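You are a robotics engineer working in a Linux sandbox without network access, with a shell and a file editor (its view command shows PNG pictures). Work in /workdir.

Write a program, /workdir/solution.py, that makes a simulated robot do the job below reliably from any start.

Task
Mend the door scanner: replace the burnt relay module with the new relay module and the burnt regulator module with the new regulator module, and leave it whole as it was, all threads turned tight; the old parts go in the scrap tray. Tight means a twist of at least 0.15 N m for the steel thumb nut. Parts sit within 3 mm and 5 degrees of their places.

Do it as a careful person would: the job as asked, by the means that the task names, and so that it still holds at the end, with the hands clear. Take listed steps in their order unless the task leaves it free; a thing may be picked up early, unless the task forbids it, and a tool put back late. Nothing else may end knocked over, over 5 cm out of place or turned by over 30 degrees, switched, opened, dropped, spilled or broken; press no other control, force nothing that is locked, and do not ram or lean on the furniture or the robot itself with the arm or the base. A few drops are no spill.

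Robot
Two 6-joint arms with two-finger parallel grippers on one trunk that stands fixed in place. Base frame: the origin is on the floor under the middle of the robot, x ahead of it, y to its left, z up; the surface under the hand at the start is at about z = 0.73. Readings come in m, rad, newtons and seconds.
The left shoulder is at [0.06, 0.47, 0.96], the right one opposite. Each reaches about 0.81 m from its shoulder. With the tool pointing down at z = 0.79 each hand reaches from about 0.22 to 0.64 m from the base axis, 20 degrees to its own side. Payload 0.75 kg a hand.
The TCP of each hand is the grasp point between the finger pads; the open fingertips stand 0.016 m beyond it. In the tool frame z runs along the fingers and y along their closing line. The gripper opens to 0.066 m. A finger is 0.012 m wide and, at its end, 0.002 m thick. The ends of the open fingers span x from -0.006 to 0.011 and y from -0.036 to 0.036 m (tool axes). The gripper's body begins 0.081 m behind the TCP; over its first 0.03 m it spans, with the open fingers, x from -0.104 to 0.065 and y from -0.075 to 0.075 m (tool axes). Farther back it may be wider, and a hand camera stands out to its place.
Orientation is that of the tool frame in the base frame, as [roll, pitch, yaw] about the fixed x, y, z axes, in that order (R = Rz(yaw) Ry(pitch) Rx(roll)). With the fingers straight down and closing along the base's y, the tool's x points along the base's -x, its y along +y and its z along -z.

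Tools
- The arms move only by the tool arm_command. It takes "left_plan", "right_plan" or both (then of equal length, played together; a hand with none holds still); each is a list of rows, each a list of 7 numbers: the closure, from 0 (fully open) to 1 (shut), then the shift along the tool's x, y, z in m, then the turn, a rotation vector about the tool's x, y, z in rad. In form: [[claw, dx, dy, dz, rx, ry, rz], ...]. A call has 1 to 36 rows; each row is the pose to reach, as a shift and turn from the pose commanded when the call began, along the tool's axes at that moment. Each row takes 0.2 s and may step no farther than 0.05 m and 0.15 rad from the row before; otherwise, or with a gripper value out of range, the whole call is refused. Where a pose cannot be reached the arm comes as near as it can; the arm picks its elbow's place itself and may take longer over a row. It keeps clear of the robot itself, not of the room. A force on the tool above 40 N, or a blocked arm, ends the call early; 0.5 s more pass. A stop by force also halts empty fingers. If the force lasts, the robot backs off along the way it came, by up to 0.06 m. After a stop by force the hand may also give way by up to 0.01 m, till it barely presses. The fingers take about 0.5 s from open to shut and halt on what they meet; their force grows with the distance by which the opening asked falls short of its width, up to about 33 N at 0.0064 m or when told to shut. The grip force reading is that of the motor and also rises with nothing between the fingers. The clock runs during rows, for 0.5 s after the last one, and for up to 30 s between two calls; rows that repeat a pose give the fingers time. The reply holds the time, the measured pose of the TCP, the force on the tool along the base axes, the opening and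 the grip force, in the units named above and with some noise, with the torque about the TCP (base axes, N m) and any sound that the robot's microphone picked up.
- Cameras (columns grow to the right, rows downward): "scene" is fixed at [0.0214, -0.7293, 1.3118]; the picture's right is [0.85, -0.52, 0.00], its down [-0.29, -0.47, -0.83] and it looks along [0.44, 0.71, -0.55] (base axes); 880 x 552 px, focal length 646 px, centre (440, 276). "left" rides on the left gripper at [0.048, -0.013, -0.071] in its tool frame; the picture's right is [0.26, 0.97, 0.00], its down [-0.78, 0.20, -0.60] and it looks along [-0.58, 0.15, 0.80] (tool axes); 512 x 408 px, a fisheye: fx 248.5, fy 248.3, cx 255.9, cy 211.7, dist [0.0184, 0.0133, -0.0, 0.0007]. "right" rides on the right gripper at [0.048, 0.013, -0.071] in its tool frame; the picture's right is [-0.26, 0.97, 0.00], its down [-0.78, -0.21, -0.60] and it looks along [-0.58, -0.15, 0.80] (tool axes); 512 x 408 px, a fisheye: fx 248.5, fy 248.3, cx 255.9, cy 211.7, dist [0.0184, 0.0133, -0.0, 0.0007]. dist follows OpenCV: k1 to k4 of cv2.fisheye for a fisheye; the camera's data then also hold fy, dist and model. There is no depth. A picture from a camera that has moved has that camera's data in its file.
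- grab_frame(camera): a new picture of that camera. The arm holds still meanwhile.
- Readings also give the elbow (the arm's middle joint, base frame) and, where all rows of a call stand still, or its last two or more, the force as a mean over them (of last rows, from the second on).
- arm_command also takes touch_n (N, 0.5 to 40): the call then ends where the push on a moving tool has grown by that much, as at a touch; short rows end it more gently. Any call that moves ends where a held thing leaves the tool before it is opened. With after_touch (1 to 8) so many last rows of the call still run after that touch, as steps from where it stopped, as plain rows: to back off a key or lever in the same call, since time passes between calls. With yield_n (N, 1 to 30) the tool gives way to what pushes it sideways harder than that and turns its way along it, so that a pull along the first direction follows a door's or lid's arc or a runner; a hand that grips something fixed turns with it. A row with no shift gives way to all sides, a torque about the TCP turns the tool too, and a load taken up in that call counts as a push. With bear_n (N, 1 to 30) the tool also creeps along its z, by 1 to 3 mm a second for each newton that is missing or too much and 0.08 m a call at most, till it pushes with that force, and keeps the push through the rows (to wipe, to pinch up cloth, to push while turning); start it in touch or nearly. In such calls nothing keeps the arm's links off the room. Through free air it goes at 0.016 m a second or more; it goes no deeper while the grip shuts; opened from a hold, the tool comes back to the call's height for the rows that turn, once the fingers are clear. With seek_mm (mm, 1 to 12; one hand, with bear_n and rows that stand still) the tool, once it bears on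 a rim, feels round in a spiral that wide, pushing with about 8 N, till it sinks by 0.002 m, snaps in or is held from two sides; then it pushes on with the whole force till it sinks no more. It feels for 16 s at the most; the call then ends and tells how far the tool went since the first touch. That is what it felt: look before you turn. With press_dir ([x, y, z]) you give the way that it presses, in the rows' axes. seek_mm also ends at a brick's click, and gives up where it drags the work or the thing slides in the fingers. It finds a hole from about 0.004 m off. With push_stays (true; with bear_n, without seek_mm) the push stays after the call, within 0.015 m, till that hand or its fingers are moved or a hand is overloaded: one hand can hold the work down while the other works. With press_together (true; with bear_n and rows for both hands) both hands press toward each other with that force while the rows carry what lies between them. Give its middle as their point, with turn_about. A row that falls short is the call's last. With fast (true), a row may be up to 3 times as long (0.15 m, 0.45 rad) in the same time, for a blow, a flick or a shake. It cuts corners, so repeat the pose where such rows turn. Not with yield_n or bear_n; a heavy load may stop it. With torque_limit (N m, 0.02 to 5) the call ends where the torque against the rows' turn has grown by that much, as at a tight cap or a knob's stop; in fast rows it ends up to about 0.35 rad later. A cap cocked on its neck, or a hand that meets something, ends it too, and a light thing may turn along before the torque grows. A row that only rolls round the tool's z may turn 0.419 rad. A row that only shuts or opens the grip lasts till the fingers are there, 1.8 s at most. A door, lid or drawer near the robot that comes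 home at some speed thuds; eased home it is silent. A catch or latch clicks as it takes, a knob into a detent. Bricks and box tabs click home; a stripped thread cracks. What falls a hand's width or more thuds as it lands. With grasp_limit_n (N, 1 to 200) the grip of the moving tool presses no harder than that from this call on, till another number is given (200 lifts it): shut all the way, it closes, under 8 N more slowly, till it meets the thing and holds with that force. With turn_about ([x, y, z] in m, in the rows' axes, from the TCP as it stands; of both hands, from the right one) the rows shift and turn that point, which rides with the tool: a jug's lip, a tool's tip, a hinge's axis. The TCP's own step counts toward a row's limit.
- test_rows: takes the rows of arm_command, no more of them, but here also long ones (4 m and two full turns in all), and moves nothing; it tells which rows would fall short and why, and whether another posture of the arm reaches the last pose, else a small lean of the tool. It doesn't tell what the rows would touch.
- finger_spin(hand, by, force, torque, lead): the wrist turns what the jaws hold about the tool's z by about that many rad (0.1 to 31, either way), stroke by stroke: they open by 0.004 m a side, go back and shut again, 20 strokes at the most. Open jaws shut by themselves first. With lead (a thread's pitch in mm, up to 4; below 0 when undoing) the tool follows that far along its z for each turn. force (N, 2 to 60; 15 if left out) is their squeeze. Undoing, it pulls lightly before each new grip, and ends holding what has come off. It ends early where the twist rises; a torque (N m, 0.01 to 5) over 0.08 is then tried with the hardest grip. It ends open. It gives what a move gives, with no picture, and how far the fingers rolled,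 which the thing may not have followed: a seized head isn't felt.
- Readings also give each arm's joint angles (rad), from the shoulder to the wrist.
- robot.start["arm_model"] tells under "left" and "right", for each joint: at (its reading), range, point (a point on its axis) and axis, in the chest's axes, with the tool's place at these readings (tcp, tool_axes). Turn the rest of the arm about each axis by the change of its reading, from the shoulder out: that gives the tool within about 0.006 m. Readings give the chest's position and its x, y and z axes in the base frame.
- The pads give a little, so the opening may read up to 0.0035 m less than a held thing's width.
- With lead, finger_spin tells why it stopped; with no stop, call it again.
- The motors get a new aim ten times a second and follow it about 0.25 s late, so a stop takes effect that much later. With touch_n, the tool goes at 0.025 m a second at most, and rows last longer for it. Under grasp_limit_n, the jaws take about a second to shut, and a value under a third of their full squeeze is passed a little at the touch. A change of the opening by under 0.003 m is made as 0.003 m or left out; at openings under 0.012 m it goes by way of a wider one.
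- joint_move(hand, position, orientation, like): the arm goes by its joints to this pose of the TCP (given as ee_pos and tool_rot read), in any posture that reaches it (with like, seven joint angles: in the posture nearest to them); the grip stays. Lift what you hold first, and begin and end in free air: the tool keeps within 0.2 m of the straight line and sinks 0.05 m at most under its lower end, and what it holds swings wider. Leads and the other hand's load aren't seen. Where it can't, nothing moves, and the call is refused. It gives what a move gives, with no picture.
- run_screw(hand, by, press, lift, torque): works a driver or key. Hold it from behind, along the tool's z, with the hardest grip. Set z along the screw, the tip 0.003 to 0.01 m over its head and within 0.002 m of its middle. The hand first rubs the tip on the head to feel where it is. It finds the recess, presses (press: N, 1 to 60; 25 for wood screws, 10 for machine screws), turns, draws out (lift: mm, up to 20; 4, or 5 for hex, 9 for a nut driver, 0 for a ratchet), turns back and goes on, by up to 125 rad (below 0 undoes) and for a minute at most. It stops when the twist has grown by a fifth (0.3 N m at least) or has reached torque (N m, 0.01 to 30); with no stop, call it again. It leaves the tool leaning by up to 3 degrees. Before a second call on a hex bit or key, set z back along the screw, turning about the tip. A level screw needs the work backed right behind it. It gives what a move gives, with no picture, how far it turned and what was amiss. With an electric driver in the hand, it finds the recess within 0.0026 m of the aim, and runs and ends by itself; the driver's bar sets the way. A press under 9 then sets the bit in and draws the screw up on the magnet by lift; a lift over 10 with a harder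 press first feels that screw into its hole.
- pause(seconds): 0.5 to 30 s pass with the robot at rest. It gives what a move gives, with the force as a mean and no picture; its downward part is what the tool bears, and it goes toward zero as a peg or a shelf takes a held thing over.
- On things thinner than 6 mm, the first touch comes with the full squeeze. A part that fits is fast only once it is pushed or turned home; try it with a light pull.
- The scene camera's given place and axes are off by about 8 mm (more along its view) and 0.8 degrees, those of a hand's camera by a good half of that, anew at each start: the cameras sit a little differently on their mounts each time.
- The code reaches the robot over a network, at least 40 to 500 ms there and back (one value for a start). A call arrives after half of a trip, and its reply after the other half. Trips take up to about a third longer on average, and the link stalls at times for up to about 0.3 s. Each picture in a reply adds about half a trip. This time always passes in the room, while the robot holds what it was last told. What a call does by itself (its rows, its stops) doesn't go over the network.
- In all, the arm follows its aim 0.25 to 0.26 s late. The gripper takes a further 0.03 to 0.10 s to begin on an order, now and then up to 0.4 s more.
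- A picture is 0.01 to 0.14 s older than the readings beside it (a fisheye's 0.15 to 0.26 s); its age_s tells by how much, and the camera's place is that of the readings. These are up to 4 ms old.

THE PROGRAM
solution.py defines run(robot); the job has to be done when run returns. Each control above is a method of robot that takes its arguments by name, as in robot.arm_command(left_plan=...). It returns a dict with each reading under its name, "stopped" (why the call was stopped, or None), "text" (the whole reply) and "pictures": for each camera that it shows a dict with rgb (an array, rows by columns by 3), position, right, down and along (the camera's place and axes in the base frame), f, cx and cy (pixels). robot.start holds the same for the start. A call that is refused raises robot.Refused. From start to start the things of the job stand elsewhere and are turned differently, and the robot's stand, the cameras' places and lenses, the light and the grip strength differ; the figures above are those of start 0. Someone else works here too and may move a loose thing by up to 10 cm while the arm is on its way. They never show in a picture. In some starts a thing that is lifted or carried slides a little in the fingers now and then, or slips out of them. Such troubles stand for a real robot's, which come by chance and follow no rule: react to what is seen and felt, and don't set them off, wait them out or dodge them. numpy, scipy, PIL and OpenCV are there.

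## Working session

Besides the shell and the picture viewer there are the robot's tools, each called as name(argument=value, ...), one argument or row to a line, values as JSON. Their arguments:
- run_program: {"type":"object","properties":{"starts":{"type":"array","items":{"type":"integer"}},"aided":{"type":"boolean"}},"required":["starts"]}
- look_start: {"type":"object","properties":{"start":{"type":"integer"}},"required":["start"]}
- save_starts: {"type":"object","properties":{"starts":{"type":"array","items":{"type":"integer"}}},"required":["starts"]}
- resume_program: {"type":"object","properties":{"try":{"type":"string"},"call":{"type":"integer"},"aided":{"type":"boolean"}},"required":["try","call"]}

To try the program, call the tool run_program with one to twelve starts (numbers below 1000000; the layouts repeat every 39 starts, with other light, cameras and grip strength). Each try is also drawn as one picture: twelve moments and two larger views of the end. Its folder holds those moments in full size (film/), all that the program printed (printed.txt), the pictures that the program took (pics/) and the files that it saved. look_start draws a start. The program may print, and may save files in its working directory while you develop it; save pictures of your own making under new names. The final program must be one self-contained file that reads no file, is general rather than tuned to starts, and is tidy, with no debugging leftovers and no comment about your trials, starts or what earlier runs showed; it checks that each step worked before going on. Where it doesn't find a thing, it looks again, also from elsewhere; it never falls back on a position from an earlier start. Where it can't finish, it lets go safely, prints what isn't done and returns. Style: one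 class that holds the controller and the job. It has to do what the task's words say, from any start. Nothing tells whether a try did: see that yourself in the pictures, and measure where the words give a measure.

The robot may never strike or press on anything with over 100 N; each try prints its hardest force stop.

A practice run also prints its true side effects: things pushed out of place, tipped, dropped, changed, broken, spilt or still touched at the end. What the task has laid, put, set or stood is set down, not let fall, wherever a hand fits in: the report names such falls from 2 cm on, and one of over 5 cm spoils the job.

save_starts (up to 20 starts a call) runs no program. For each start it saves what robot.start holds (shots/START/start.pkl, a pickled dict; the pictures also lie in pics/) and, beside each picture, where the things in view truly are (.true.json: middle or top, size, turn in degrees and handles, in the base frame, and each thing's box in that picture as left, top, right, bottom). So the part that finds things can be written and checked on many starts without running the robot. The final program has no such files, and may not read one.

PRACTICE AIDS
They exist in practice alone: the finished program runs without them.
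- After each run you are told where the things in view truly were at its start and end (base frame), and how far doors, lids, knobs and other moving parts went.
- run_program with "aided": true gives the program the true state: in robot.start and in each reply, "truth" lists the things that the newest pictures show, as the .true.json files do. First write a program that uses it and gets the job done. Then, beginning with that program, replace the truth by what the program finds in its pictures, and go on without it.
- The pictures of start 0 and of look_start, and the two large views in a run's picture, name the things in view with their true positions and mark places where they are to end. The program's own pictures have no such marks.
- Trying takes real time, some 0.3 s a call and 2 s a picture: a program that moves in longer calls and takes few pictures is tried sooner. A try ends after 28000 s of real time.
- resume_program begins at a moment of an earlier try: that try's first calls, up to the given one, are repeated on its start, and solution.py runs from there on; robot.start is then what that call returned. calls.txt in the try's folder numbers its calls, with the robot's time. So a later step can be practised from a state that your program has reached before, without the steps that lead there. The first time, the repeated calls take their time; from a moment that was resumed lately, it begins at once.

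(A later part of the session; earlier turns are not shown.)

```bash
cd /workdir && cat src/2_arm.py
```

```text
# The arms

JOINTS = [0, 1, 3, 4, 5, 6]
TIPS = frame((0.0033, 0, 0.0163))
WRIST = np.array([-0.0033, 0, -0.2163])
OPEN = 0.066
MOUNTS = {"left": frame((0.0447, -0.0128, -0.0871), turn((-0.544, -0.4188, 1.2642))),
          "right": frame((0.0447, 0.0128, -0.0871), turn((-0.4485, -0.5824, 1.7594)))}
FINGER_EDGES = MM * np.array([[(2.7, 0.1, 0.1), (-2.9, 0, -0.1)], [(-6, 0.3, -3.2), (-24.5, 5.4, -55.2)],
                              [(13.1, 18, -39.4), (5.5, 2.8, -2.6)]])
FINGER_HULLS = [MM * np.array([(5.7, 0, 0.7), (5.7, 2, 0.7), (-5.3, 0, 0.7), (-28, 6, -66), (16, 23, -51), (16, 4, -51)]),
                MM * np.array([(x, y, z) for x, z in ((15, -40), (22, -49), (21, -62), (7, -94), (-27, -94), (-27, -66))
                               for y in (3, 30)])]
# The fronts of the gripper's rail, of the box that stands out on one side and of the camera on the other
BODY_FACES = [MM * np.array(list(product(xs, (-y, y), [z])))
              for xs, y, z in (((-32, 32), 75, -95), ((-105, -32), 25, -105), ((25, 62), 35, -69))]
# An arm's errors: its stand (6), its joints' zeros (6), their sag (4) and its camera's mount (6)
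ERROR_SPREAD = np.array([0.01] * 3 + [0.004, 0.004, 0.05] + [0.02] * 3 + [0.04] * 3 + [0.02] * 4
                        + [0.004, 0.003, 0.005] + [0.005] * 3)
WOBBLE = np.array([0.0004] * 3 + [0.003] * 3)
# By joint: N m for each rad of lag, the lag that friction causes, and how much that lag varies
STIFFNESS = np.array([80, 330, 230, 50, 100, 10])
SLACK = np.array([0.002, 0.014, 0.006, 0.002, 0.004, 0.004])
JERK = np.array([0.001, 0.002, 0.004, 0.002, 0.003, 0.003])


def forward(arm, angles):
    """The hand's pose at these joint angles, and its Jacobian."""
    motion, axes, points = np.eye(4), [], []
    for axis, point, axes_turned in zip(arm.axes, arm.points, turn(arm.axes * (angles - arm.rest)[:, None])):
        axes.append(motion[:3, :3] @ axis)
        points.append(apply(motion, point))
        motion = motion @ frame(point - axes_turned @ point, axes_turned)
    pose = motion @ arm.tips
    return pose, np.c_[np.cross(axes, pose[:3, 3] - points), axes].T


def stretch(arm, pose):
    """The way from the shoulder to the wrist."""
    return apply(pose, WRIST) - arm.points[1]


def solve(arm, goal, angles):
    """Joint angles near the given ones that bring the hand nearest to a goal."""
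    way = stretch(arm, goal)
    goal = moved(goal, unit(way) * min(0, 0.597 - np.linalg.norm(way)))
    for _ in range(40):
        pose, slope = forward(arm, angles)
        step = np.linalg.solve(slope.T @ slope + 1e-5 * np.eye(6), slope.T @ difference(goal, pose))
        angles = angles + step * min(1, 0.4 / (np.abs(step).max() + 1e-12))
        angles[2] = max(angles[2], 0.22)
        if np.abs(step).max() < 1e-5:
            break
    return angles


def true_pose(arm, angles, errors):
    """Where the hand truly is at these joint readings, given the arm's errors."""
    pose, slope = forward(arm, angles)
    lever = slope[2] + np.cross(slope[3:].T, -0.116 * pose[:3, 2])[:, 2]
    sag = np.r_[0, errors[12:16] * lever[1:5], 0]
    return nudge(errors[:6], np.array([0.45, 0, 0.78])) @ forward(arm, angles + errors[6:12] + sag)[0]


def mount(hand, errors):
    return moved(MOUNTS[hand.name], errors[16:19], errors[19:22])


def camera_at(view, errors):
    return true_pose(view.hand.arm, view.angles, errors) @ mount(view.hand, errors)


def camera_pose(picture):
    axes = np.array([picture["right"], picture["down"], picture["along"]]).T
    return frame(picture["position"], Rotation.from_matrix(axes).as_matrix())


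def finger_edges(view, pose, width):
    """The fingers' outline, as a function of their motion."""
    points, tangents = [], []
    for side in (1, -1):
        for (first, last), count in zip(FINGER_EDGES * [1, side, 1] + [0, side * width / 2, 0], (5, 22, 18)):
            points.append(np.linspace(first, last, count))
            tangents.append(np.tile(side * unit(first - last), (count, 1)))
    points, tangents = np.vstack(points), np.vstack(tangents)
    along = pixels_of(view, apply(pose, points + MM * tangents)) - pixels_of(view, apply(pose, points))
    change = np.tile(tone([130, 135, 140]) - tone([45, 45, 45]), (len(points), 1))
    return lambda motion: SimpleNamespace(points=apply(motion @ pose, points), normals=unit(along[:, ::-1] * [1, -1]),
                                          change=change, weights=np.ones(len(points)))


@cache
def hand_points(*widths):
    """Points all over the hand, with its fingers at each of these widths."""
    finger = np.vstack([struts(FINGER_HULLS[0], 13), struts(FINGER_HULLS[1][::2] + [0, 0.027, 0], 3)])
    return np.vstack([(finger + [0, width / 2, 0]) * [1, side, 1] for width, side in product(widths, (1, -1))]
                     + [struts(face, 12) for face in BODY_FACES])


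def crowding(pose, widths, bodies):
    """How far a hand must back off from a pose to be clear of bodies, with its fingers at each of these widths."""
    return max(0, overlap(apply(pose, hand_points(*widths)), -pose[:3, 2], bodies, 0.0013))


def strain(arm, poses):
    """How badly these poses suit an arm: without end if they are too far from it or too near."""
    wrists = poses[..., :3, :3] @ WRIST + poses[..., :3, 3]
    ways = wrists - arm.points[1]
    reach, room = np.linalg.norm(ways, axis=-1), np.linalg.norm([ways[..., :2], wrists[..., :2]], axis=-1).min(0)
    cost = 10 * np.maximum(reach - 0.565, 0) + 0.02 * (poses[..., :3, 0] * unit(ways)).sum(-1)
    return np.where((reach < 0.582) & (room > 0.22), cost, np.inf)


def grasps_of(pinches, lean):
    """Cost, width and pose of each way to put the fingers on these pinches, leaning about their line by up to so much."""
    leans = 0.08 * np.arange(-round(lean / 0.08), round(lean / 0.08) + 1)
    return [(0.3 * (each is not pinches[0]), each.width, each.pose @ frame(axes=turn(flip * UP) @ turn((0, by, 0))) @ each.depth)
            for each, flip, by in product(pinches, (0, np.pi), leans)]


@cache
def landings(name):
    """Costs and poses in which a part can be let go, upright first: the more tilted and the taller, the worse."""
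    solids = PARTS[name]["solids"]
    tilts = product(np.arange(0.08, 2.5, 0.08), np.arange(8) * np.pi / 4)
    poses = np.array([np.eye(4)] + [lying(solids, turn(yaw * UP) @ (tilt, 0, 0)) for tilt, yaw in tilts])
    heights = np.array([bounds([(solids, pose)])[1][2] for pose in poses])
    return 3 * np.arccos(poses[:, 2, 2]) + 40 * np.maximum(heights - heights[0], 0), poses


def landing(name, width, grasp):
    """Cost and pose of the best way for a part in this grasp to come down on the board before the hand does."""
    costs, poses = landings(name)
    heights = (poses @ grasp)[:, 2]
    clear = (heights[:, :3] @ hand_points(width + 0.02).T).min(1) + heights[:, 3] > -0.0005
    costs = np.where(clear & (heights[:, 2] < -np.cos(STEEPEST)), costs, np.inf)
    return costs.min(), poses[costs.argmin()]


# The parts, in mm. pinches: the pairs of faces by which the fingers can take a part, the usual one first; seat: its
# place on the back plate; mouth: how far over its seat it first meets its studs or sockets; keyed: its ends differ.

def part(solids, pinches=(), seat=(0, 0, 0), mouth=0, weight=0, keyed=False):
    return dict(solids=np.array(solids, float), pinches=pinches, seat=frame(MM * np.array(seat)), mouth=MM * mouth,
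                weight=weight, keyed=keyed)


def pinch(middle, width, twist, depth=5):
    return SimpleNamespace(pose=frame(MM * np.array(middle), turn(twist) @ DOWN), width=MM * width, depth=frame(MM * depth * UP))


ACROSS, ALONG, EDGEWAYS = (0, 0, np.pi / 2), (0, 0, 0), (np.pi / 2, 0, 0)


def module(solids, top, across, along, y):
    return part(solids, [top, pinch((0, 0, 8.8), along, ALONG), pinch((0, 0, 8.8), across, ACROSS)], (0, y, 10), 7.8, keyed=True)


def relay(board, cube, weight, *stains):
    return module([block(0, 0, 26, 48, 8, 9.6, board, weight), block(2, 0, 15.6, 20, 9.6, 23.8, cube, weight), *stains,
                   block(0, 18.5, 8.1, 5.6, 0, 8, BLACK, weight), block(0, -18.5, 13.2, 5.6, 0, 8, BLACK, weight)],
                  pinch((2, 0, 18), 15.6, ACROSS), 26, 48, 28)


def regulator(board, sink, can, weight):
    return module([block(0, 0, 24, 42, 8, 9.6, board, weight), block(2, 3, 15, 18, 9.6, 24, sink, -0.3 * weight),
                   disc(3.1, -13, 7.5, 9.6, 20.5, can, 0.5 * weight), block(0, 15.5, 15.7, 5.6, 0, 8, BLACK, weight),
                   block(0, -15.5, 5.6, 5.6, 0, 8, BLACK, weight)], pinch((2, 3, 18), 15, ACROSS), 24, 42, -29)


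def holes(top):
    return [disc(0, y, 7, top, top + 0.1, (40, 40, 40), 2) for y in (-66, 66)]


def thumb_nut(y):
    return part([disc(0, 0, 23.3, 4.3, 14, STEEL, -0.5), disc(0, 0, 12, 0, 4.3, STEEL, -0.3)]
                + [disc(0, 0, 6.45, z, z + 0.1, (60, 60, 60), 2) for z in (14, -0.1)],
                [pinch((0, 0, 9), 23.3, yaw * UP) for yaw in np.arange(4) * np.pi / 4], (0, y, 60), 11)


BLACK, CHARRED, STEEL, RED, ORANGE = (25, 25, 25), (60, 58, 58), (150, 150, 155), (190, 45, 45), (220, 110, 30)
SOCKETS = ((46.5, 12.3), (9.5, 17), (-13.5, 19.9), (-44.5, 9.5))
PARTS = {
    "scanner": part([block(0, 0, 76, 196, 0, 6, (160, 170, 190)), block(0, 0, 46, 114, 6, 9.6, (20, 100, 60))]
                    + [disc(0, y, 5.2, 6, 71, STEEL, -0.3) for y in (-66, 66)]
                    + [block(0, y, across, 9, 9.6, 17.5, (45, 45, 48)) for y, across in SOCKETS],
                    [pinch((0, 0, 43), 58, ACROSS)], weight=6.4),
    "burnt relay": relay((100, 75, 72), CHARRED, 0.3, block(1, 0, 22, 32, 9.6, 9.7, CHARRED, 0)),
    "burnt regulator": regulator((85, 75, 55), (35, 35, 35), CHARRED, 0.3),
    "new relay": relay((170, 30, 35), (45, 75, 190), 1),
    "new regulator": regulator((200, 165, 40), STEEL, (70, 70, 130), 1),
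    "clamp": part([block(0, 0, 18, 148, 29, 33, ORANGE), block(0, 0, 15, 90, 33, 39, ORANGE, 0.5)]
                  + [disc(0, y, 12, 0, 29, ORANGE, 0.5) for y in (-66, 66)] + holes(33),
                  [pinch((0, 0, 33), 18, ACROSS)] + [pinch((0, y, 9), 12, ALONG) for y in (-66, 66)], (0, 0, 6), 65),
    "coil board": part([block(0, 0, 44, 152, 7, 9, (35, 60, 160)), block(0, 0, 14, 24, 9, 14.2, (175, 175, 160))]
                       + [disc(0, y, 12, 0, 7, (190, 190, 190), 0.5) for y in (-66, 66)] + holes(9) + holes(-0.1),
                       [pinch((0, 0, 13.5), 14, ACROSS), pinch((0, 0, 13.5), 24, ALONG), pinch((0, 0, 8), 44, ACROSS)]
                       + [pinch((0, y, 2), 12, ALONG) for y in (-66, 66)], (0, 0, 39), 32),
    "cover": part([block(0, 0, 58, 170, 0, 54, (215, 215, 205)), block(0, 0, 44, 90, 54, 54.1, (35, 60, 100)),
                   block(0, 0, 46, 158, -0.1, 0, (140, 138, 125), 0)] + holes(54),
                  [pinch((0, 0, 27), 58, ACROSS, -12), pinch((0, 0, 27), 54, EDGEWAYS, -19)], (0, 0, 6), 13.7),
    "left nut": thumb_nut(66),
    "right nut": thumb_nut(-66),
    "scrap tray": part([block(0, 0, 94, 144, 0, 4, RED, 0.3)] + [block(x, 0, 3, 150, 0, 28, RED) for x in (-48.5, 48.5)]
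                       + [block(0, y, 100, 3, 0, 28, RED) for y in (-73.5, 73.5)]),
}
# The board round the scanner's place with the table under it, and the leaflet that leans behind it
SURROUNDINGS = [(np.array([block(-12, 0, 325, 800, -11, 0), block(0, 0, 2000, 2000, -200, -11)]), np.eye(4)),
                (np.array([block(0, 0, 20, 600, 0, 330)]), frame((0.165, 0, -0.011), turn((0, 0.61, 0))))]
STACK = ("cover", "coil board", "clamp")
NUT_GRASP = frame((0, 0, 4 * MM), DOWN)
PITCH = 1 * MM
THREAD = 6 * MM
TIGHT = 0.15

# The work
AREA = np.array([[0.15, -0.55], [0.66, 0.55]])
BOARD = np.array([[-0.165, -0.39], [0.135, 0.39]])
WORK_X = 0.375
FLAT = np.array([1, 1, 0, 0, 0, 12.0])
IN_HAND = np.array([0.002, 0.0004, 0.0015, 0.012, 0.04, 0.012])
ANYHOW = np.array([0.01, 0.01, 0.01, 0.15, 0.15, 0.15])
SURE = 0.35
LIKELY = 0.45
MARGIN = 0.012
ROLL = 2.8
LEAN = 0.48
STEEPEST = 1.15
EMPTY = 0.006
# How a fallen part may lie, the likeliest ways first, and how high over the board
RESTS = [(0, 0, 0), (0, 1.65, 0), (0, np.pi, 0), (0, 0.8, 0), (0, 2.4, 0), (0.5, 0, 0), (1.3, 0, 0), (2.4, 0, 0)]
LEVELS = [0, 0.03, 0.06]
FIRM, LIGHT = 200, 14
```

```bash
cd /workdir && cat src/3_ctl.py
```

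```text
class Mender:
    """The controller and the job. A step that goes wrong raises RuntimeError and is tried again with free hands."""

    def __init__(self, robot):
        self.robot = robot
        self.doubt = np.zeros((0, 0))
        self.hands = [self.new_hand(name) for name in ("left", "right")]
        self.things = {name: self.new_thing(name) for name in PARTS}
        self.scanner, self.tray = self.things["scanner"], self.things["scrap tray"]
        for thing in self.things.values():
            if thing.mouth and not thing.name.startswith("new"):
                thing.parent, thing.lost = self.scanner, False
        self.board = self.home = self.work_place = None
        self.fixtures, self.traces, self.sounds, self.setbacks = [], [], "", 0
        self.random = np.random.default_rng(0)
        self.read(robot.start)
        for hand in self.hands:
            hand.command = hand.reading
            hand.skew = camera_pose(robot.start["pictures"][hand.name])[:3, 3] - (hand.reading @ MOUNTS[hand.name])[:3, 3]

    # What is known: the errors of both arms and the pose of each thing on what carries it

    def new_state(self, spread):
        self.doubt = block_diag(self.doubt, np.diag(spread ** 2))
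        return slice(len(self.doubt) - len(spread), len(self.doubt))

    def new_hand(self, name):
        start = self.robot.start
        model, chest = start["arm_model"][name], frame(start["chest position"], np.array(start["chest axes"]).T)
        tool = frame(model["tcp"], Rotation.from_matrix(np.array(model["tool_axes"]).T).as_matrix())
        points = apply(chest, np.array(model["point"])[JOINTS])
        side = np.sign(points[0, 1])
        signs = np.array([-side, 1, 1, -side, 1, -side])
        arm = SimpleNamespace(rest=signs * np.array(model["at"])[JOINTS], points=points, signs=signs, tips=chest @ tool @ TIPS,
                              axes=signs[:, None] * unit(np.array(model["axis"])[JOINTS] @ chest[:3, :3].T))
        return SimpleNamespace(name=name, arm=arm, side=side, parent=None, opening=OPEN, resting=False, refuge=None,
                               errors=np.zeros(22), at=self.new_state(ERROR_SPREAD), lag=np.c_[np.zeros(6), SLACK],
                               lag_doubt=np.array([np.diag([1, 0.1]) * (slack + 0.003) ** 2 for slack in SLACK]))

    def new_thing(self, name):
        return SimpleNamespace(name=name, local=PARTS[name]["seat"], parent=None, lost=True,
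                               at=self.new_state(np.zeros(6)), **PARTS[name])

    def pose(self, item):
        if item is None:
            return np.eye(4)
        if hasattr(item, "arm"):
            return true_pose(item.arm, item.angles, item.errors)
        return self.pose(item.parent) @ item.local

    def rides(self, thing, carrier):
        return thing is carrier or (thing is not None and self.rides(thing.parent, carrier))

    def bodies(self, carrier, pose=None):
        """The bodies of all that rides on a carrier, where it is or if it had this pose."""
        motion = np.eye(4) if pose is None else pose @ inverse(self.pose(carrier))
        return [(each.solids, motion @ self.pose(each)) for each in self.things.values() if self.rides(each, carrier)]

    def others(self, carrier):
        return [(each.solids, self.pose(each)) for each in self.things.values()
                if not (each.lost or getattr(each.parent, "lost", False) or self.rides(each, carrier))]

    def box(self, thing):
        return bounds(self.bodies(thing))

    def held(self, hand):
        return next((thing for thing in self.things.values() if thing.parent is hand), None)

    def load(self, hand):
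        return getattr(self.held(hand), "weight", 0)

    def loose(self):
        return [thing for thing in self.things.values() if thing.mouth and thing.parent is None and not thing.lost]

    def loosen(self, thing, spread, pivot=None):
        """Allow for a thing having shifted and turned by so much along and about its carrier's axes."""
        root = np.diag(spread) if pivot is None else carried(thing.local[:3, 3] - pivot) @ np.diag(spread)
        self.doubt[thing.at, thing.at] += root @ root.T

    def attach(self, thing, parent, local, spread=np.zeros(6), pivot=None):
        thing.parent, thing.local = parent, local
        self.doubt[thing.at], self.doubt[:, thing.at] = 0, 0
        self.loosen(thing, spread, pivot)

    def lose(self, thing):
        self.attach(thing, None, self.pose(thing))
        self.traces.append(middle_of(self.bodies(thing)))
        thing.lost = True

    def beliefs(self):
        return self.doubt.copy(), [(each, vars(each).copy()) for each in [*self.hands, *self.things.values()]]

    def believe(self, doubt, items):
        self.doubt = doubt.copy()
        for each, state in items:
            vars(each).update(state)

    def sway(self, item, pivot, pose_at=None):
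        """How an item is nudged about a pivot by each of the filter's states."""
        if item is None:
            return np.zeros((6, len(self.doubt)))
        slope = self.sway(item.parent, pivot)
        if hasattr(item, "arm"):
            pose_at = pose_at or (lambda errors: true_pose(item.arm, item.angles, errors))
            pose = pose_at(item.errors)
            own = np.array([difference(pose_at(item.errors + step), pose) for step in 1e-5 * np.eye(22)]).T / 1e-5
        else:
            pose, own = self.pose(item), np.kron(np.eye(2), self.pose(item.parent)[:3, :3])
        slope[:, item.at] += carried(pivot - pose[:3, 3]) @ own
        return slope

    def read(self, reply):
        self.sounds += reply.get("heard", "")
        for hand in self.hands:
            place, angles, joints, hand.width, hand.torque = (reply[f"{hand.name}_{key}"] for key in (
                "ee_pos", "tool_rot", "joint angles", "width", "wrist_torque"))
            reading = frame(place, Rotation.from_euler("xyz", angles).as_matrix()) @ TIPS
            hand.here = dict(hand=hand.name, position=place, orientation=angles, like=joints)
            self.note(hand, reading, hand.arm.signs * np.array(joints)[JOINTS])
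        return reply

    @staticmethod
    def note(hand, reading, angles):
        """Take the joint angles that agree best with both the joints' and the tool's readings."""
        pose, slope = forward(hand.arm, angles)
        weighted = slope.T * [100, 100, 100, 2, 2, 2]
        hand.angles = angles + np.linalg.solve(weighted @ slope + 0.3 * np.eye(6), weighted @ difference(reading, pose))
        hand.reading = reading

    # Seeing

    def view_of(self, hand, picture):
        self.note(hand, moved(camera_pose(picture), -hand.skew) @ inverse(MOUNTS[hand.name]), hand.angles)
        rgb = picture["rgb"].astype(np.float32)
        clear = np.pad(np.ones((len(rgb) - 8, rgb.shape[1] - 8), np.uint8), 4)
        rows, columns = np.indices(clear.shape)
        clear[np.hypot(columns - picture["cx"], rows - picture["cy"]) > 1.09 * picture["f"]] = 0
        for side, hull in product((1, -1), FINGER_HULLS):
            corners = apply(inverse(mount(hand, hand.errors)), (hull + [0, hand.width / 2, 0]) * [1, side, 1])
            dense = np.linspace(corners[:, None], corners[None], 6).reshape(-1, 3)
            shape = cv2.convexHull(project(picture, dense).round().astype(np.int32))
            cv2.fillConvexPoly(clear, shape, 0)
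            cv2.polylines(clear, [shape], True, 0, 5)
        view = SimpleNamespace(hand=hand, angles=hand.angles, rgb=rgb, tones=tone(rgb), lens=picture, clear=clear)
        view.pose = camera_at(view, hand.errors)
        return view

    def look(self, hand):
        return self.view_of(hand, self.robot.grab_frame(camera=hand.name)["pictures"][hand.name])

    def learn(self, view, item, model, least, guess=None):
        """Fit the edges of what rides on an item to the view, correct all that this tells of and return the share found.

        If that share is too small, nothing is corrected and 0 is returned.
        """
        hand, pivot = view.hand, self.pose(item)[:3, 3]
        slope = self.sway(item, pivot) - self.sway(hand, pivot, lambda errors: camera_at(view, errors))
        wobble = carried(pivot - true_pose(hand.arm, view.angles, hand.errors)[:3, 3]) * WOBBLE * (0.2 if self.rides(item, hand) else 1)
        spread = slope @ self.doubt @ slope.T + wobble @ wobble.T
        view.pose = camera_at(view, hand.errors)
        motion, share, left = fit(view, model, pivot, np.linalg.cholesky(spread), guess)
        if (share or 0) < least:
            return 0
        gain = self.doubt @ slope.T @ np.linalg.inv(spread)
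        step = gain @ np.r_[apply(motion, pivot) - pivot, turn_of(motion)]
        self.doubt = self.doubt - gain @ (spread - left) @ gain.T
        for each in self.hands:
            each.errors = each.errors + step[each.at]
        for each in self.things.values():
            each.local = moved(each.local, *np.split(step[each.at], 2))
        view.pose = camera_at(view, hand.errors)
        return share

    def see_fingers(self, view):
        self.learn(view, view.hand, finger_edges(view, self.pose(view.hand), view.hand.width), 0.6)

    def see(self, view, thing, least=SURE, guess=None):
        """How well the view shows a thing about where it should be."""
        return self.learn(view, thing, edges_of(view, self.bodies(thing), self.others(thing)), least, guess)

    def match(self, view, thing, pose, spread):
        """How well the view shows a thing near a pose, by its edges and its colours, and the pose in which it does."""
        bodies, others = self.bodies(thing, pose), self.others(thing)
        motion, share, _ = fit(view, edges_of(view, bodies, others), middle_of(bodies), np.diag(spread))
        if share is None:
            return 0, pose
        return (share + resemblance(view, self.bodies(thing, motion @ pose), others)) / 2, motion @ pose

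    def misfit(self, thing, pose):
        """How far a part in this pose would be from resting on something: without end if it were in or under another."""
        own, others = self.bodies(thing, pose), self.others(thing)
        points = skeleton(own)
        if overlap(np.r_[points.mean(0)[:2], points[:, 2].max() - 0.003][None], UP, others) > 0:
            return np.inf
        sunk = overlap(points, UP, self.fixtures)
        return max(0, sunk, -max(sunk, overlap(points, UP, others), overlap(skeleton(others), -UP, own)))

    def guesses(self, view, thing, place, within, rests):
        """Scores and poses in which the view may show a thing within some way of a place, the best first."""
        size, last, spots = np.linalg.norm(bounds([(thing.solids, np.eye(4))])[1][:2]), self.pose(thing), []
        area = np.clip(place[:2] + np.array([[-1], [1]]) * (within + size), *AREA)
        for rest, level in product(*((rests, LEVELS) if thing.mouth else (rests[:1], LEVELS[:1]))):
            lie = lying(thing.solids, rest)
            spots += [(score, pose @ lie) for score, pose in look_alikes(view, self.bodies(thing, lie), area, level, 3)]
        poses = [pose for _, pose in sorted(spots, key=first_of, reverse=True)]
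        if thing.mouth:
            seat = self.pose(self.scanner) @ thing.seat
            poses = [*islice((pose for pose in poses if self.misfit(thing, pose) < 0.02), 8), last, seat, raised(seat, thing.mouth)]
        spread = [size / 8, size / 8, 0.008, *[0.15 if thing.mouth else 0.05] * 2, 0.12]
        found = []
        for pose in poses:
            turned = sorted([pose, pose @ frame(axes=turn(np.pi * UP))], key=lambda each: -each[:3, 1] @ last[:3, 1])
            found += [self.match(view, thing, each, spread) for each in turned[:1 + thing.keyed]]
        return sorted((each for each in found if not thing.mouth or self.misfit(thing, each[1]) < 0.02), key=first_of, reverse=True)

    # Moving

    def angles_for(self, hand, goal, angles):
        """The joint readings, near the given ones, at which the hand truly has this pose."""
        for _ in range(2):
            told = forward(hand.arm, angles)[0]
            angles = solve(hand.arm, goal @ inverse(true_pose(hand.arm, angles, hand.errors)) @ told, angles)
        return angles

    def posture(self, hand, goal):
        """The joint readings for a goal anywhere in reach, with the elbow up and the wrist's roll in its range."""
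        way = stretch(hand.arm, goal)
        angles = np.array([np.arctan2(way[1], way[0]), 0.5, 1.3, 0, 1.3, 0])
        angles[5] = yaw_of(forward(hand.arm, angles)[0][:3, :3].T @ goal[:3, :3])
        angles = self.angles_for(hand, goal, angles)
        angles[5] = (angles[5] + np.pi) % (2 * np.pi) - np.pi
        return angles

    def reaches(self, hand, pose):
        """Whether a hand gets to a pose along its fingers, with its joints well in range and clear of the robot."""
        near, there = (self.posture(hand, each) for each in (backed(pose, 0.06), backed(pose, -0.005)))
        if strain(hand.arm, pose) == np.inf or abs(there[3]) > 1.7 or not 0.25 < there[4] < 2.1 or abs(there[5]) > 2.9:
            return False
        commands = [forward(hand.arm, angles)[0] for angles in [*np.linspace(hand.angles, near, 9), there]]
        return "fall short" not in self.robot.test_rows(**self.rows_for(hand, commands))["text"]

    def upright(self, hand, point, roll):
        """The pose that points straight down at a point with the wrist at this roll."""
        pose = frame(point, DOWN)
        return moved(pose, np.zeros(3), (self.posture(hand, pose)[5] - roll) * UP)

    @staticmethod
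    def rows_for(hand, commands):
        """The rows for these commanded poses, with rotation vectors that don't flip over at half a turn."""
        rows, last = [], np.zeros(3)
        for command in commands:
            step = TIPS @ inverse(hand.command) @ command @ inverse(TIPS)
            twist = turn_of(step)
            last = twist - 2 * np.pi * unit(twist) * (twist @ last < -np.pi)
            rows.append(np.r_[1 - hand.opening / OPEN, step[:3, 3], last].tolist())
        return {f"{hand.name}_plan": rows}

    def send(self, hand, commands, **options):
        """Run the hand through these commanded poses, a row each."""
        reply = self.read(self.robot.arm_command(**self.rows_for(hand, commands), **options))
        short = "out of reach" in reply["text"]
        hand.command, hand.resting = hand.reading if reply["stopped"] or short else commands[-1], False
        if self.held(hand) and hand.width < EMPTY:
            raise RuntimeError(f"the {self.held(hand).name} has slipped out of the fingers")
        if short:
            raise RuntimeError(f"the {hand.name} hand fell short")
        if reply["stopped"] and "torque_limit" not in options:
            raise RuntimeError(f"the {hand.name} hand was stopped: {reply['stopped']}")
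        return reply

    def follow(self, hand, path, free=True, lift=0, **options):
        """Lead the joints through these angles, each commanded ahead by as much as friction and a load hold it back.

        In free air, where the joints come to rest shows how much that is.
        """
        start, last, ways, commands = hand.angles, hand.angles, np.zeros(6), []
        lift += self.load(hand)
        for angles in path:
            moves = np.abs(angles - last) > 0.4 * JERK
            ways, last = np.where(moves, np.sign(angles - last), ways), np.where(moves, angles, last)
            aim = angles + hand.lag[:, 0] + hand.lag[:, 1] * ways + lift * forward(hand.arm, angles)[1][2] / STIFFNESS
            commands.append(forward(hand.arm, aim)[0])
        calls = int(max(len(path) / 36, np.abs(path[-1] - start).sum() / 2.9)) + 1
        for rows in np.array_split(np.array(commands), calls):
            reply = self.send(hand, rows, fast=True, **options)
            if reply["stopped"]:
                return reply
        for joint in np.flatnonzero(ways * (free and not lift)):
            row, doubt = np.array([1, ways[joint]]), hand.lag_doubt[joint]
            doubt += np.diag([0.1 + 4 * np.linalg.norm(last[:5] - start[:5]), 0.02]) * JERK[joint] ** 2
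            gain = doubt @ row / (row @ doubt @ row + JERK[joint] ** 2)
            surprise = np.clip(aim[joint] - hand.angles[joint] - row @ hand.lag[joint], -0.02, 0.02)
            hand.lag[joint] = np.clip(hand.lag[joint] + gain * surprise, (-0.04, 0), (0.04, 0.02))
            doubt -= np.outer(gain, row @ doubt)
        return reply

    def line(self, hand, goal, pace=0.025, sweep=0.28):
        """Joint angles along a straight line of the fingertips, the hand turning as the joints would turn it."""
        first, last, start = hand.angles, self.posture(hand, goal), self.pose(hand)[:3, 3]
        count = int(max(np.linalg.norm(goal[:3, 3] - start) / pace, np.linalg.norm(last - first) / sweep)) + 1
        path = []
        for share in np.r_[np.arange(1, count) / count, 1 - 0.3 / count, 1]:
            angles = first + share * (last - first)
            axes = true_pose(hand.arm, angles, hand.errors)[:3, :3]
            path.append(self.angles_for(hand, frame(start + share * (goal[:3, 3] - start), axes), angles))
        return path + path[-1:]

    def go(self, hand, goal, pace=0.025, sweep=0.28, **options):
        return self.follow(hand, self.line(hand, goal, pace, sweep), **options)

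    def settle(self, hand, goal, near=0.0007, point=np.zeros(3)):
        """Bring a point of the hand to where it would be at the goal, with the least motion of the joints."""
        goal, tolerance = goal @ frame(point), near * np.array([1, 1, 1.6, 20, 20, 10])
        if np.linalg.norm(difference(goal, self.pose(hand) @ frame(point)) / tolerance) > 6:
            self.go(hand, goal @ frame(-point), pace=0.015)
        for _ in range(7):
            pose = self.pose(hand)
            miss = difference(goal, pose @ frame(point)) / tolerance
            if np.linalg.norm(miss) < 1.2:
                return
            slope = carried(pose[:3, :3] @ point) @ forward(hand.arm, hand.angles)[1] / tolerance[:, None]
            step = np.linalg.solve(slope.T @ slope + np.diag(0.02 / JERK ** 2), slope.T @ miss)
            self.follow(hand, [hand.angles + step] * 2)
        if np.linalg.norm(goal[:3, 3] - apply(self.pose(hand), point)) > 0.005:
            raise RuntimeError(f"something is in the way of the {hand.name} hand")

    def sink(self, hand, depth):
        """Lower the hand by its shoulder alone, so that no other joint's lag can lead it astray."""
        step = np.eye(6)[1] * depth / -forward(hand.arm, hand.angles)[1][2, 1]
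        self.follow(hand, [hand.angles + share * step for share in (0.3, 0.65, 1, 1)], free=False)

    def grip(self, hand, opening, squeeze=FIRM):
        hand.opening = min(opening, OPEN)
        self.send(hand, [hand.command] * 2, grasp_limit_n=squeeze)

    def travel(self, hand, goal):
        """Bring the hand and its load to a goal, or as near over it as keeps them above all things on the way."""
        start = self.pose(hand)
        poses = [start] + [true_pose(hand.arm, angles, hand.errors) for angles in self.line(hand, goal)[:-1]]
        own = np.vstack([hand_points(max(hand.width, hand.opening)), skeleton(self.bodies(hand, np.eye(4)))])
        points = np.vstack([apply(raised(pose, -pose[2, 3]), own) for pose in poses])
        level = overlap(points, UP, self.others(hand) + self.fixtures, MARGIN) + 0.0022 * self.load(hand)
        if level > start[2, 3] + 2 * MM:
            self.go(hand, raised(start, level - start[2, 3]), pace=0.01 if self.held(hand) else 0.02)
        self.go(hand, raised(goal, max(0, level - goal[2, 3])), pace=0.01 if self.load(hand) else 0.025)

    def rest(self, hand):
        if not hand.resting:
            self.travel(hand, frame((0.33, 0.3 * hand.side, BOARD_TOP + 0.17), DOWN))
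            hand.resting = True

    def reset_command(self, hand):
        """Command a hand in free air to where it is: after a stop, what it was last told is known only roughly."""
        command = hand.reading
        self.read(self.robot.joint_move(**hand.here))
        hand.command = command

    def other_hand(self, hand):
        return self.hands[hand is self.hands[0]]

    def make_way_for(self, hand):
        self.rest(self.other_hand(hand))
```

```bash
cd /workdir && sed -n 1,330p src/4_job.py
```

```text
    # Finding things

    def hand_near(self, place):
        return min(self.hands, key=lambda hand: np.linalg.norm(place[:2] - hand.arm.points[1, :2]))

    def look_over(self, hand, place, height, roll):
        """Look from this height over a place on the board, or from as near to it as the hand gets."""
        shoulder = hand.arm.points[1]
        way = np.r_[max(place[0], 0.27), place[1], shoulder[2]] - shoulder
        reach = np.sqrt(0.575 ** 2 - (BOARD_TOP + height - WRIST[2] - shoulder[2]) ** 2)
        point = standing(shoulder + unit(way) * np.clip(np.linalg.norm(way), 0.25, reach), 0, BOARD_TOP + height)[:3, 3]
        self.make_way_for(hand)
        hand.opening = OPEN
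        self.travel(hand, self.upright(hand, point, roll))
        view = self.look(hand)
        self.see_fingers(view)
        return view

    def find(self, view, thing):
        """Look for a thing round about under a view."""
        score, pose = (self.guesses(view, thing, view.pose[:3, 3], 0.2, RESTS[:3]) or [(0, None)])[0]
        if score < LIKELY:
            return False
        if thing.mouth:
            return self.inspect(thing, pose)
        if thing.lost:
            ray = pose[:3, 3] - view.pose[:3, 3]
            self.attach(thing, None, standing(pose[:3, 3] + ray * (BOARD_TOP - pose[2, 3]) / ray[2], yaw_of(pose)), 0.015 * FLAT)
        seen = self.see(view, thing, guess=pose @ inverse(self.pose(thing))) > 0
        thing.lost &= not seen
        return seen

    def inspect(self, thing, pose):
        """Look closely from two sides at where a part seems to lie, and settle whether and how it does."""
        low, high = bounds(self.bodies(thing, pose))
        place, height = (low + high) / 2, high[2] - BOARD_TOP + 0.03 + 0.25 * np.linalg.norm(high - low)
        rolls = self.random.uniform(-1, 1) + np.array([-1.2, 1.2])
        views = [self.look_over(self.hand_near(place), place, height, roll) for roll in rolls]
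        before, trials = self.beliefs(), []
        for view, other in (views, views[::-1]):
            for _, guess in self.guesses(view, thing, place, 0.015, RESTS)[:4]:
                self.attach(thing, None, guess, ANYHOW)
                scores = [self.see(view, thing, 0.2, np.eye(4)), self.see(other, thing, 0.2)]
                scores += [resemblance(each, self.bodies(thing), self.others(thing)) for each in views]
                trials.append((np.average(scores, weights=(2, 2, 1, 1)) - 10 * self.misfit(thing, self.pose(thing)), self.beliefs()))
                self.believe(*before)
        score, beliefs = max(trials, key=first_of, default=(0, None))
        if score < LIKELY:
            return False
        self.believe(*beliefs)
        thing.lost = False
        self.see_home(thing)
        return True

    def see_home(self, thing):
        """Note if a part has come to lie where it belongs: a burnt module in the tray, a nut on its own stud."""
        on_scanner = inverse(self.pose(self.scanner) @ thing.seat) @ self.pose(thing)
        in_tray = inverse(self.pose(self.tray)) @ self.pose(thing)
        if thing.name.startswith("burnt") and np.all(np.abs(bounds([(thing.solids, in_tray)])) < (0.053, 0.078, 0.045)):
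            self.attach(thing, self.tray, in_tray)
        elif thing.name.endswith("nut") and tilt_of(on_scanner) < 0.2 and np.all(np.abs(on_scanner[:3, 3]) < (0.003, 0.003, 0.009)):
            self.attach(thing, self.scanner, raised(thing.seat, THREAD))

    def seek(self, things):
        """Look for those of these things that are lost, first where they last were and then all over the board."""
        sweep = [(x, side * y) for x, y in ((0.38, 0.16), (0.36, 0.34), (0.5, 0.2), (0.28, 0.1)) for side in (1, -1)]
        looks = [*product(self.traces, (0, 2, -2)), *((np.array(place), roll) for roll in (0, 2) for place in sweep)]
        if self.setbacks > 2:
            self.random.shuffle(looks)
        while lost := [thing for thing in things if thing.lost]:
            if not looks:
                raise RuntimeError(f"can't find the {' or the '.join(thing.name for thing in lost)}")
            place, roll = looks.pop(0)
            view = self.look_over(self.hand_near(place), place, 0.17, roll)
            for thing in lost:
                self.find(view, thing)
        self.traces = []

    def survey(self):
        """Find the scanner and the tray, and choose a work place that both arms reach."""
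        for hand in self.hands:
            self.see_fingers(self.look(hand))
            self.rest(hand)
        self.seek([self.scanner, self.tray])
        near = self.hand_near(self.pose(self.scanner)[:3, 3])
        for hand in (near, self.other_hand(near)):
            self.calibrate(hand)
        self.board = self.pose(self.scanner)
        self.fixtures = [(solids, self.board @ pose) for solids, pose in SURROUNDINGS]
        self.work_place = standing((max(WORK_X, self.board[0, 3] + BOARD[0, 0] + 0.03), 0))

    def calibrate(self, hand):
        """Learn an arm's errors by looking at the scanner from three sides."""
        seen = 0
        for height, roll in ((0.15, 0), (0.13, 1.5), (0.13, -1.5), (0.17, 0.7), (0.17, -0.7)):
            view = self.look_over(hand, self.pose(self.scanner)[:3, 3], height, roll)
            seen += (seen and self.see(view, self.scanner) > 0) or self.find(view, self.scanner)
            if seen == 3:
                return
        if not seen:
            raise RuntimeError(f"the {hand.name} camera doesn't make out the scanner")

    def confirm(self, view, thing):
        """Make sure that a thing is where it should be, allowing for a small shift."""
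        carrier = thing.parent or thing
        for shift, least in ((0.001, SURE), (0.006, 0.5)):
            self.loosen(carrier, shift * FLAT)
            if self.see(view, carrier, least):
                return
        self.lose(carrier)
        raise RuntimeError(f"the {carrier.name} isn't where it was")

    def check_on(self, hand, thing):
        self.confirm(self.look_over(hand, self.pose(thing)[:3, 3], 0.13, 0), thing)

    def patrol(self):
        """Look whether the loose parts still lie where they did."""
        for hand in self.hands:
            things = [thing for thing in self.loose() if self.hand_near(self.pose(thing)[:3, 3]) is hand]
            if things:
                self.rest(hand)
                view = self.look(hand)
            for thing in things:
                model = edges_of(view, self.bodies(thing), self.others(thing))
                share = fit(view, model, self.pose(thing)[:3, 3], np.diag(0.002 * FLAT + 0.002))[1]
                if share is not None and share < 0.25:
                    self.lose(thing)

    def scanner_is_down(self, hand):
        score, pose = self.match(self.look(hand), self.scanner, self.pose(self.scanner), [0.003, 0.003, 0.003, 0.05, 0.05, 0.04])
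        return score > SURE and apply(pose, [(0, -0.066, 0), (0, 0.066, 0)])[:, 2].max() < BOARD_TOP + 0.005

    # Planning

    def way_of_scanner(self):
        """Boxes round the scanner on its way from where it is to the work place."""
        way = difference(self.work_place, self.pose(self.scanner))
        return [bounds(self.bodies(self.scanner, moved(self.pose(self.scanner), share * way[:3], share * way[3:])))
                for share in np.linspace(0, 1, 6)]

    def hand_for(self, nut):
        return self.hand_near(apply(self.work_place, nut.seat[:3, 3]))

    def spaces(self, solids, yaw, hands, taken):
        """Poses all over the board for solids, the cheapest first, with their cost, which grows as room gets short."""
        grid = np.array(list(product(*(np.arange(first, last, 0.005) for first, last in BOARD.T), [0])))
        places = apply(self.board, grid)
        low, high = bounds([(solids, standing((0, 0), yaw, 0))])
        box = places + low, places + high
        room = [gap_between(box, other) - 0.025 - 0.35 * max(high[2], other[1][2] - BOARD_TOP) for other in taken]
        reach = np.min([np.linalg.norm((places - hand.arm.points[1])[:, :2], axis=1) for hand in hands], 0)
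        room += [0.565 - reach, reach - 0.26, *((grid + low)[:, :2] - BOARD[0]).T, *(BOARD[1] - (grid + high)[:, :2]).T]
        if high[2] > 0.045:
            room.append(gap_between(box, apply(self.work_place, [(-0.04, -0.27, 0), (0.04, 0.27, 0)])))
        room = np.min(room, 0)
        costs = np.linalg.norm(places - self.work_place[:3, 3], axis=1) - 2 * np.minimum(room, 0.01) - 50 * np.minimum(room, 0)
        costs[room < -0.02] = np.inf
        while costs.min() < np.inf:
            best = costs.argmin()
            yield costs[best], standing(places[best], yaw)
            costs[np.linalg.norm(places - places[best], axis=1) < 0.05] = np.inf

    def free_places(self, thing):
        """Costs and poses of other places on the board for a part; a nut leaves the best ones to the larger parts."""
        taken = [self.box(each) for each in [*self.loose(), self.tray] if each is not thing] + self.way_of_scanner()
        hands, yaws = self.hands, np.pi * (np.arange(-3, 5) / 4 if thing.solids[0, 5] < 0.04 else np.arange(2))
        if thing.name.endswith("nut"):
            for each in (self.things[name] for name in STACK if self.things[name].parent is self.scanner):
                taken += [bounds([(each.solids, pose)]) for _, pose in islice(self.spaces(each.solids, 0, hands, taken), 1)]
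            hands = [self.hand_for(thing)]
        return [(cost + 0.05 * abs(yaw) + 0.5 * (np.linalg.norm(difference(pose, self.pose(thing))[:3]) < 0.03), pose)
                for yaw in yaws for cost, pose in self.spaces(thing.solids, yaw, hands, taken)]

    def plan(self, thing, goals, hands, grasps):
        """The best way to take a thing for one of these goals, each with its cost, or None if there is none.

        Where the hand would come down before the thing does, the goal is tipped: the thing is righted as far as may be.
        After setbacks the costs are shuffled a little, so that the same way isn't tried again and again.
        """
        for hand in self.hands:
            self.rest(hand)
        here, others, options = self.pose(thing), self.others(thing) + self.fixtures, []
        for number, (cost, width, grasp) in enumerate(grasps):
            lean = np.pi - tilt_of(here @ grasp)
            if lean < 1 and goals:
                drawback, lie = landing(thing.name, width, grasp)
                ends = np.array([goal for _, goal in goals]) @ lie
                cost += lean + drawback + 0.2 * max(self.setbacks - 1, 0) * self.random.random()
                for hand in hands:
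                    costs = cost + strain(hand.arm, here @ grasp) + strain(hand.arm, ends @ grasp)
                    options += [(each + price, number, hand, end) for each, (price, _), end in zip(costs, goals, ends) if each < np.inf]

        @cache
        def fitted(number):
            _, width, grasp = grasps[number]
            for opening in np.minimum(width + np.array([0.02, 0.01]), OPEN):
                back = crowding(here @ grasp, (opening + 0.005, width + 0.004), others + self.bodies(thing))
                if back < 0.006:
                    return SimpleNamespace(grasp=backed(grasp, back), width=width, opening=opening)

        @cache
        def at_hand(number, side):
            return fitted(number) and self.reaches(self.hands[side], here @ fitted(number).grasp)

        fit_options = (each for each in sorted(options, key=first_of) if at_hand(each[1], each[2] is self.hands[1]))
        for _, number, hand, goal in islice(fit_options, 600):
            poses = [goal @ fitted(number).grasp]
            if tilt_of(goal) > 0.6 and abs(poses[0][2, 1]) < 0.5:
                poses.append(moved(poses[0], 0.01 * UP, np.pi * UP))
            if all(crowding(pose, [fitted(number).width + 0.02], others) < 0.002 and self.reaches(hand, pose) for pose in poses):
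                return SimpleNamespace(hand=hand, goal=goal, **vars(fitted(number)))
        return None

    # Handling

    def pick(self, thing, plan):
        hand = plan.hand
        hand.opening = plan.opening
        self.travel(hand, backed(self.pose(thing) @ plan.grasp, 0.05))
        self.confirm(self.look(hand), thing)
        self.go(hand, backed(self.pose(thing) @ plan.grasp, 0.025))
        self.confirm(self.look(hand), thing)
        self.settle(hand, backed(self.pose(thing) @ plan.grasp, 0.003), near=0.001)
        self.settle(hand, self.pose(thing) @ plan.grasp)
        self.grip(hand, 0)
        if not -0.005 < hand.width - plan.width < 0.003:
            self.lose(thing.parent or thing)
            raise RuntimeError(f"the fingers missed the {thing.name}")

    def take(self, hand, thing, grasp, goal):
        """Note that a hand holds a thing, and where it can set it down if anything goes wrong."""
        hand.refuge = goal if thing.parent else self.pose(thing)
        self.attach(thing, hand, inverse(grasp), IN_HAND, np.zeros(3))

    def fetch(self, thing, plan):
        self.make_way_for(plan.hand)
        self.pick(thing, plan)
        self.take(plan.hand, thing, plan.grasp, plan.goal)

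    def see_held(self, view, thing):
        """Measure how a thing sits in the fingers, allowing for it having slid."""
        for slide in (0.3, 4):
            self.loosen(thing, slide * IN_HAND * [1, 0.2, 1, 0.2, 1, 0.2], np.zeros(3))
            if self.see(view, thing):
                return

    def release(self, hand, thing, parent, local):
        self.attach(thing, parent, local, (0.002 if parent is None else 0.0004) * FLAT)
        self.follow(hand, [hand.angles] * 2, free=False)
        self.grip(hand, hand.width + 0.018)
        self.go(hand, backed(self.pose(hand), 0.035), pace=0.01)

    def set_down(self, hand, thing, place):
        """Carry a held thing to a place, lower it till it stands and let go; if it is tilted, look how it comes to lie."""
        self.travel(hand, place @ inverse(thing.local))
        self.see_held(self.look(hand), thing)
        self.settle(hand, raised(place, 0.002) @ inverse(thing.local), near=0.0015)
        self.sink(hand, self.pose(thing)[2, 3] - place[2, 3] + 0.0005)
        pose = self.pose(thing)
        if tilt_of(place) < 0.05:
            self.release(hand, thing, None, standing(pose[:3, 3], yaw_of(pose), place[2, 3]))
            self.confirm(self.look(hand), thing)
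            self.see_home(thing)
        else:
            self.release(hand, thing, None, pose)
            self.rest(hand)
            self.lose(thing)
            self.seek([thing])

    def move(self, thing, plan):
        self.fetch(thing, plan)
        self.set_down(plan.hand, thing, plan.goal)

    def put_aside(self, thing):
        """Move a part to a free place or, if no hand gets at it, move what lies next to it."""
        gaps = [(gap_between(self.box(thing), self.box(each)), each) for each in self.loose() if each is not thing]
        for each in [thing] + [each for gap, each in sorted(gaps, key=first_of) if gap < 0.06]:
            plan = self.plan(each, self.free_places(each), self.hands, grasps_of(each.pinches, np.pi))
            if plan:
                return self.move(each, plan)
        if thing.parent is None:
            self.lose(thing)
        raise RuntimeError(f"no hand gets at the {thing.name}")

    def plan_or_shift(self, thing, goals, hands, grasps):
        """Plan how to take a loose part for one of these poses, first moving it or its neighbours if that is needed."""
        for _ in range(3):
            plan = self.plan(thing, [(0, goal) for goal in goals], hands, grasps)
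            if plan:
                return plan
            self.put_aside(thing)
            self.tidy()
        raise RuntimeError(f"no hand can bring the {thing.name} to its place")

    def untidy(self, thing):
        """Whether a part that is still needed lies askew, against another or in the scanner's way."""
        gaps = [gap_between(self.box(thing), self.box(each)) for each in [*self.loose(), self.tray] if each is not thing]
        gaps += [gap_between(self.box(thing), box) - 0.018 for box in self.way_of_scanner()[1:]]
        return not thing.name.startswith("burnt") and (tilt_of(self.pose(thing)) > 0.17 or min(gaps) < 0)

    def tidy(self):
        """Find all lost things, and put the untidy ones aside from the top down."""
        for _ in range(6):
            self.seek(self.things.values())
            things = [thing for thing in self.loose() if self.untidy(thing)]
            if not things:
                return
            self.put_aside(max(things, key=lambda thing: self.box(thing)[1][2]))

    def review(self, hand, thing, shift=0.0005):
        """Measure where a held thing and the scanner are now, and return the thing's pose on the scanner."""
        view = self.look(hand)
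        self.see_held(view, thing)
        self.loosen(self.scanner, shift * FLAT)
        self.see(view, self.scanner)
        return inverse(self.pose(self.scanner)) @ self.pose(thing)

    def line_up(self, hand, thing, mouth):
        """Bring a held thing just over a pose on the scanner."""
        for approach, height in ((self.travel, 0.02), (self.go, 0.008)):
            approach(hand, self.pose(self.scanner) @ raised(mouth, height) @ inverse(thing.local))
            self.review(hand, thing, 0.001)

    def hover(self, hand, thing, goal):
        """Hold a thing where a turn of the shoulder alone would lower it to a goal."""
        slant = forward(hand.arm, hand.angles)[1][:3, 1]
        self.settle(hand, moved(goal, 0.002 * slant / slant[2]) @ inverse(thing.local), near=0.0005, point=thing.local[:3, 3])

    def slip_on(self, hand, thing, seat):
        """Feel a held thing onto the studs, lifting it between tries."""
```

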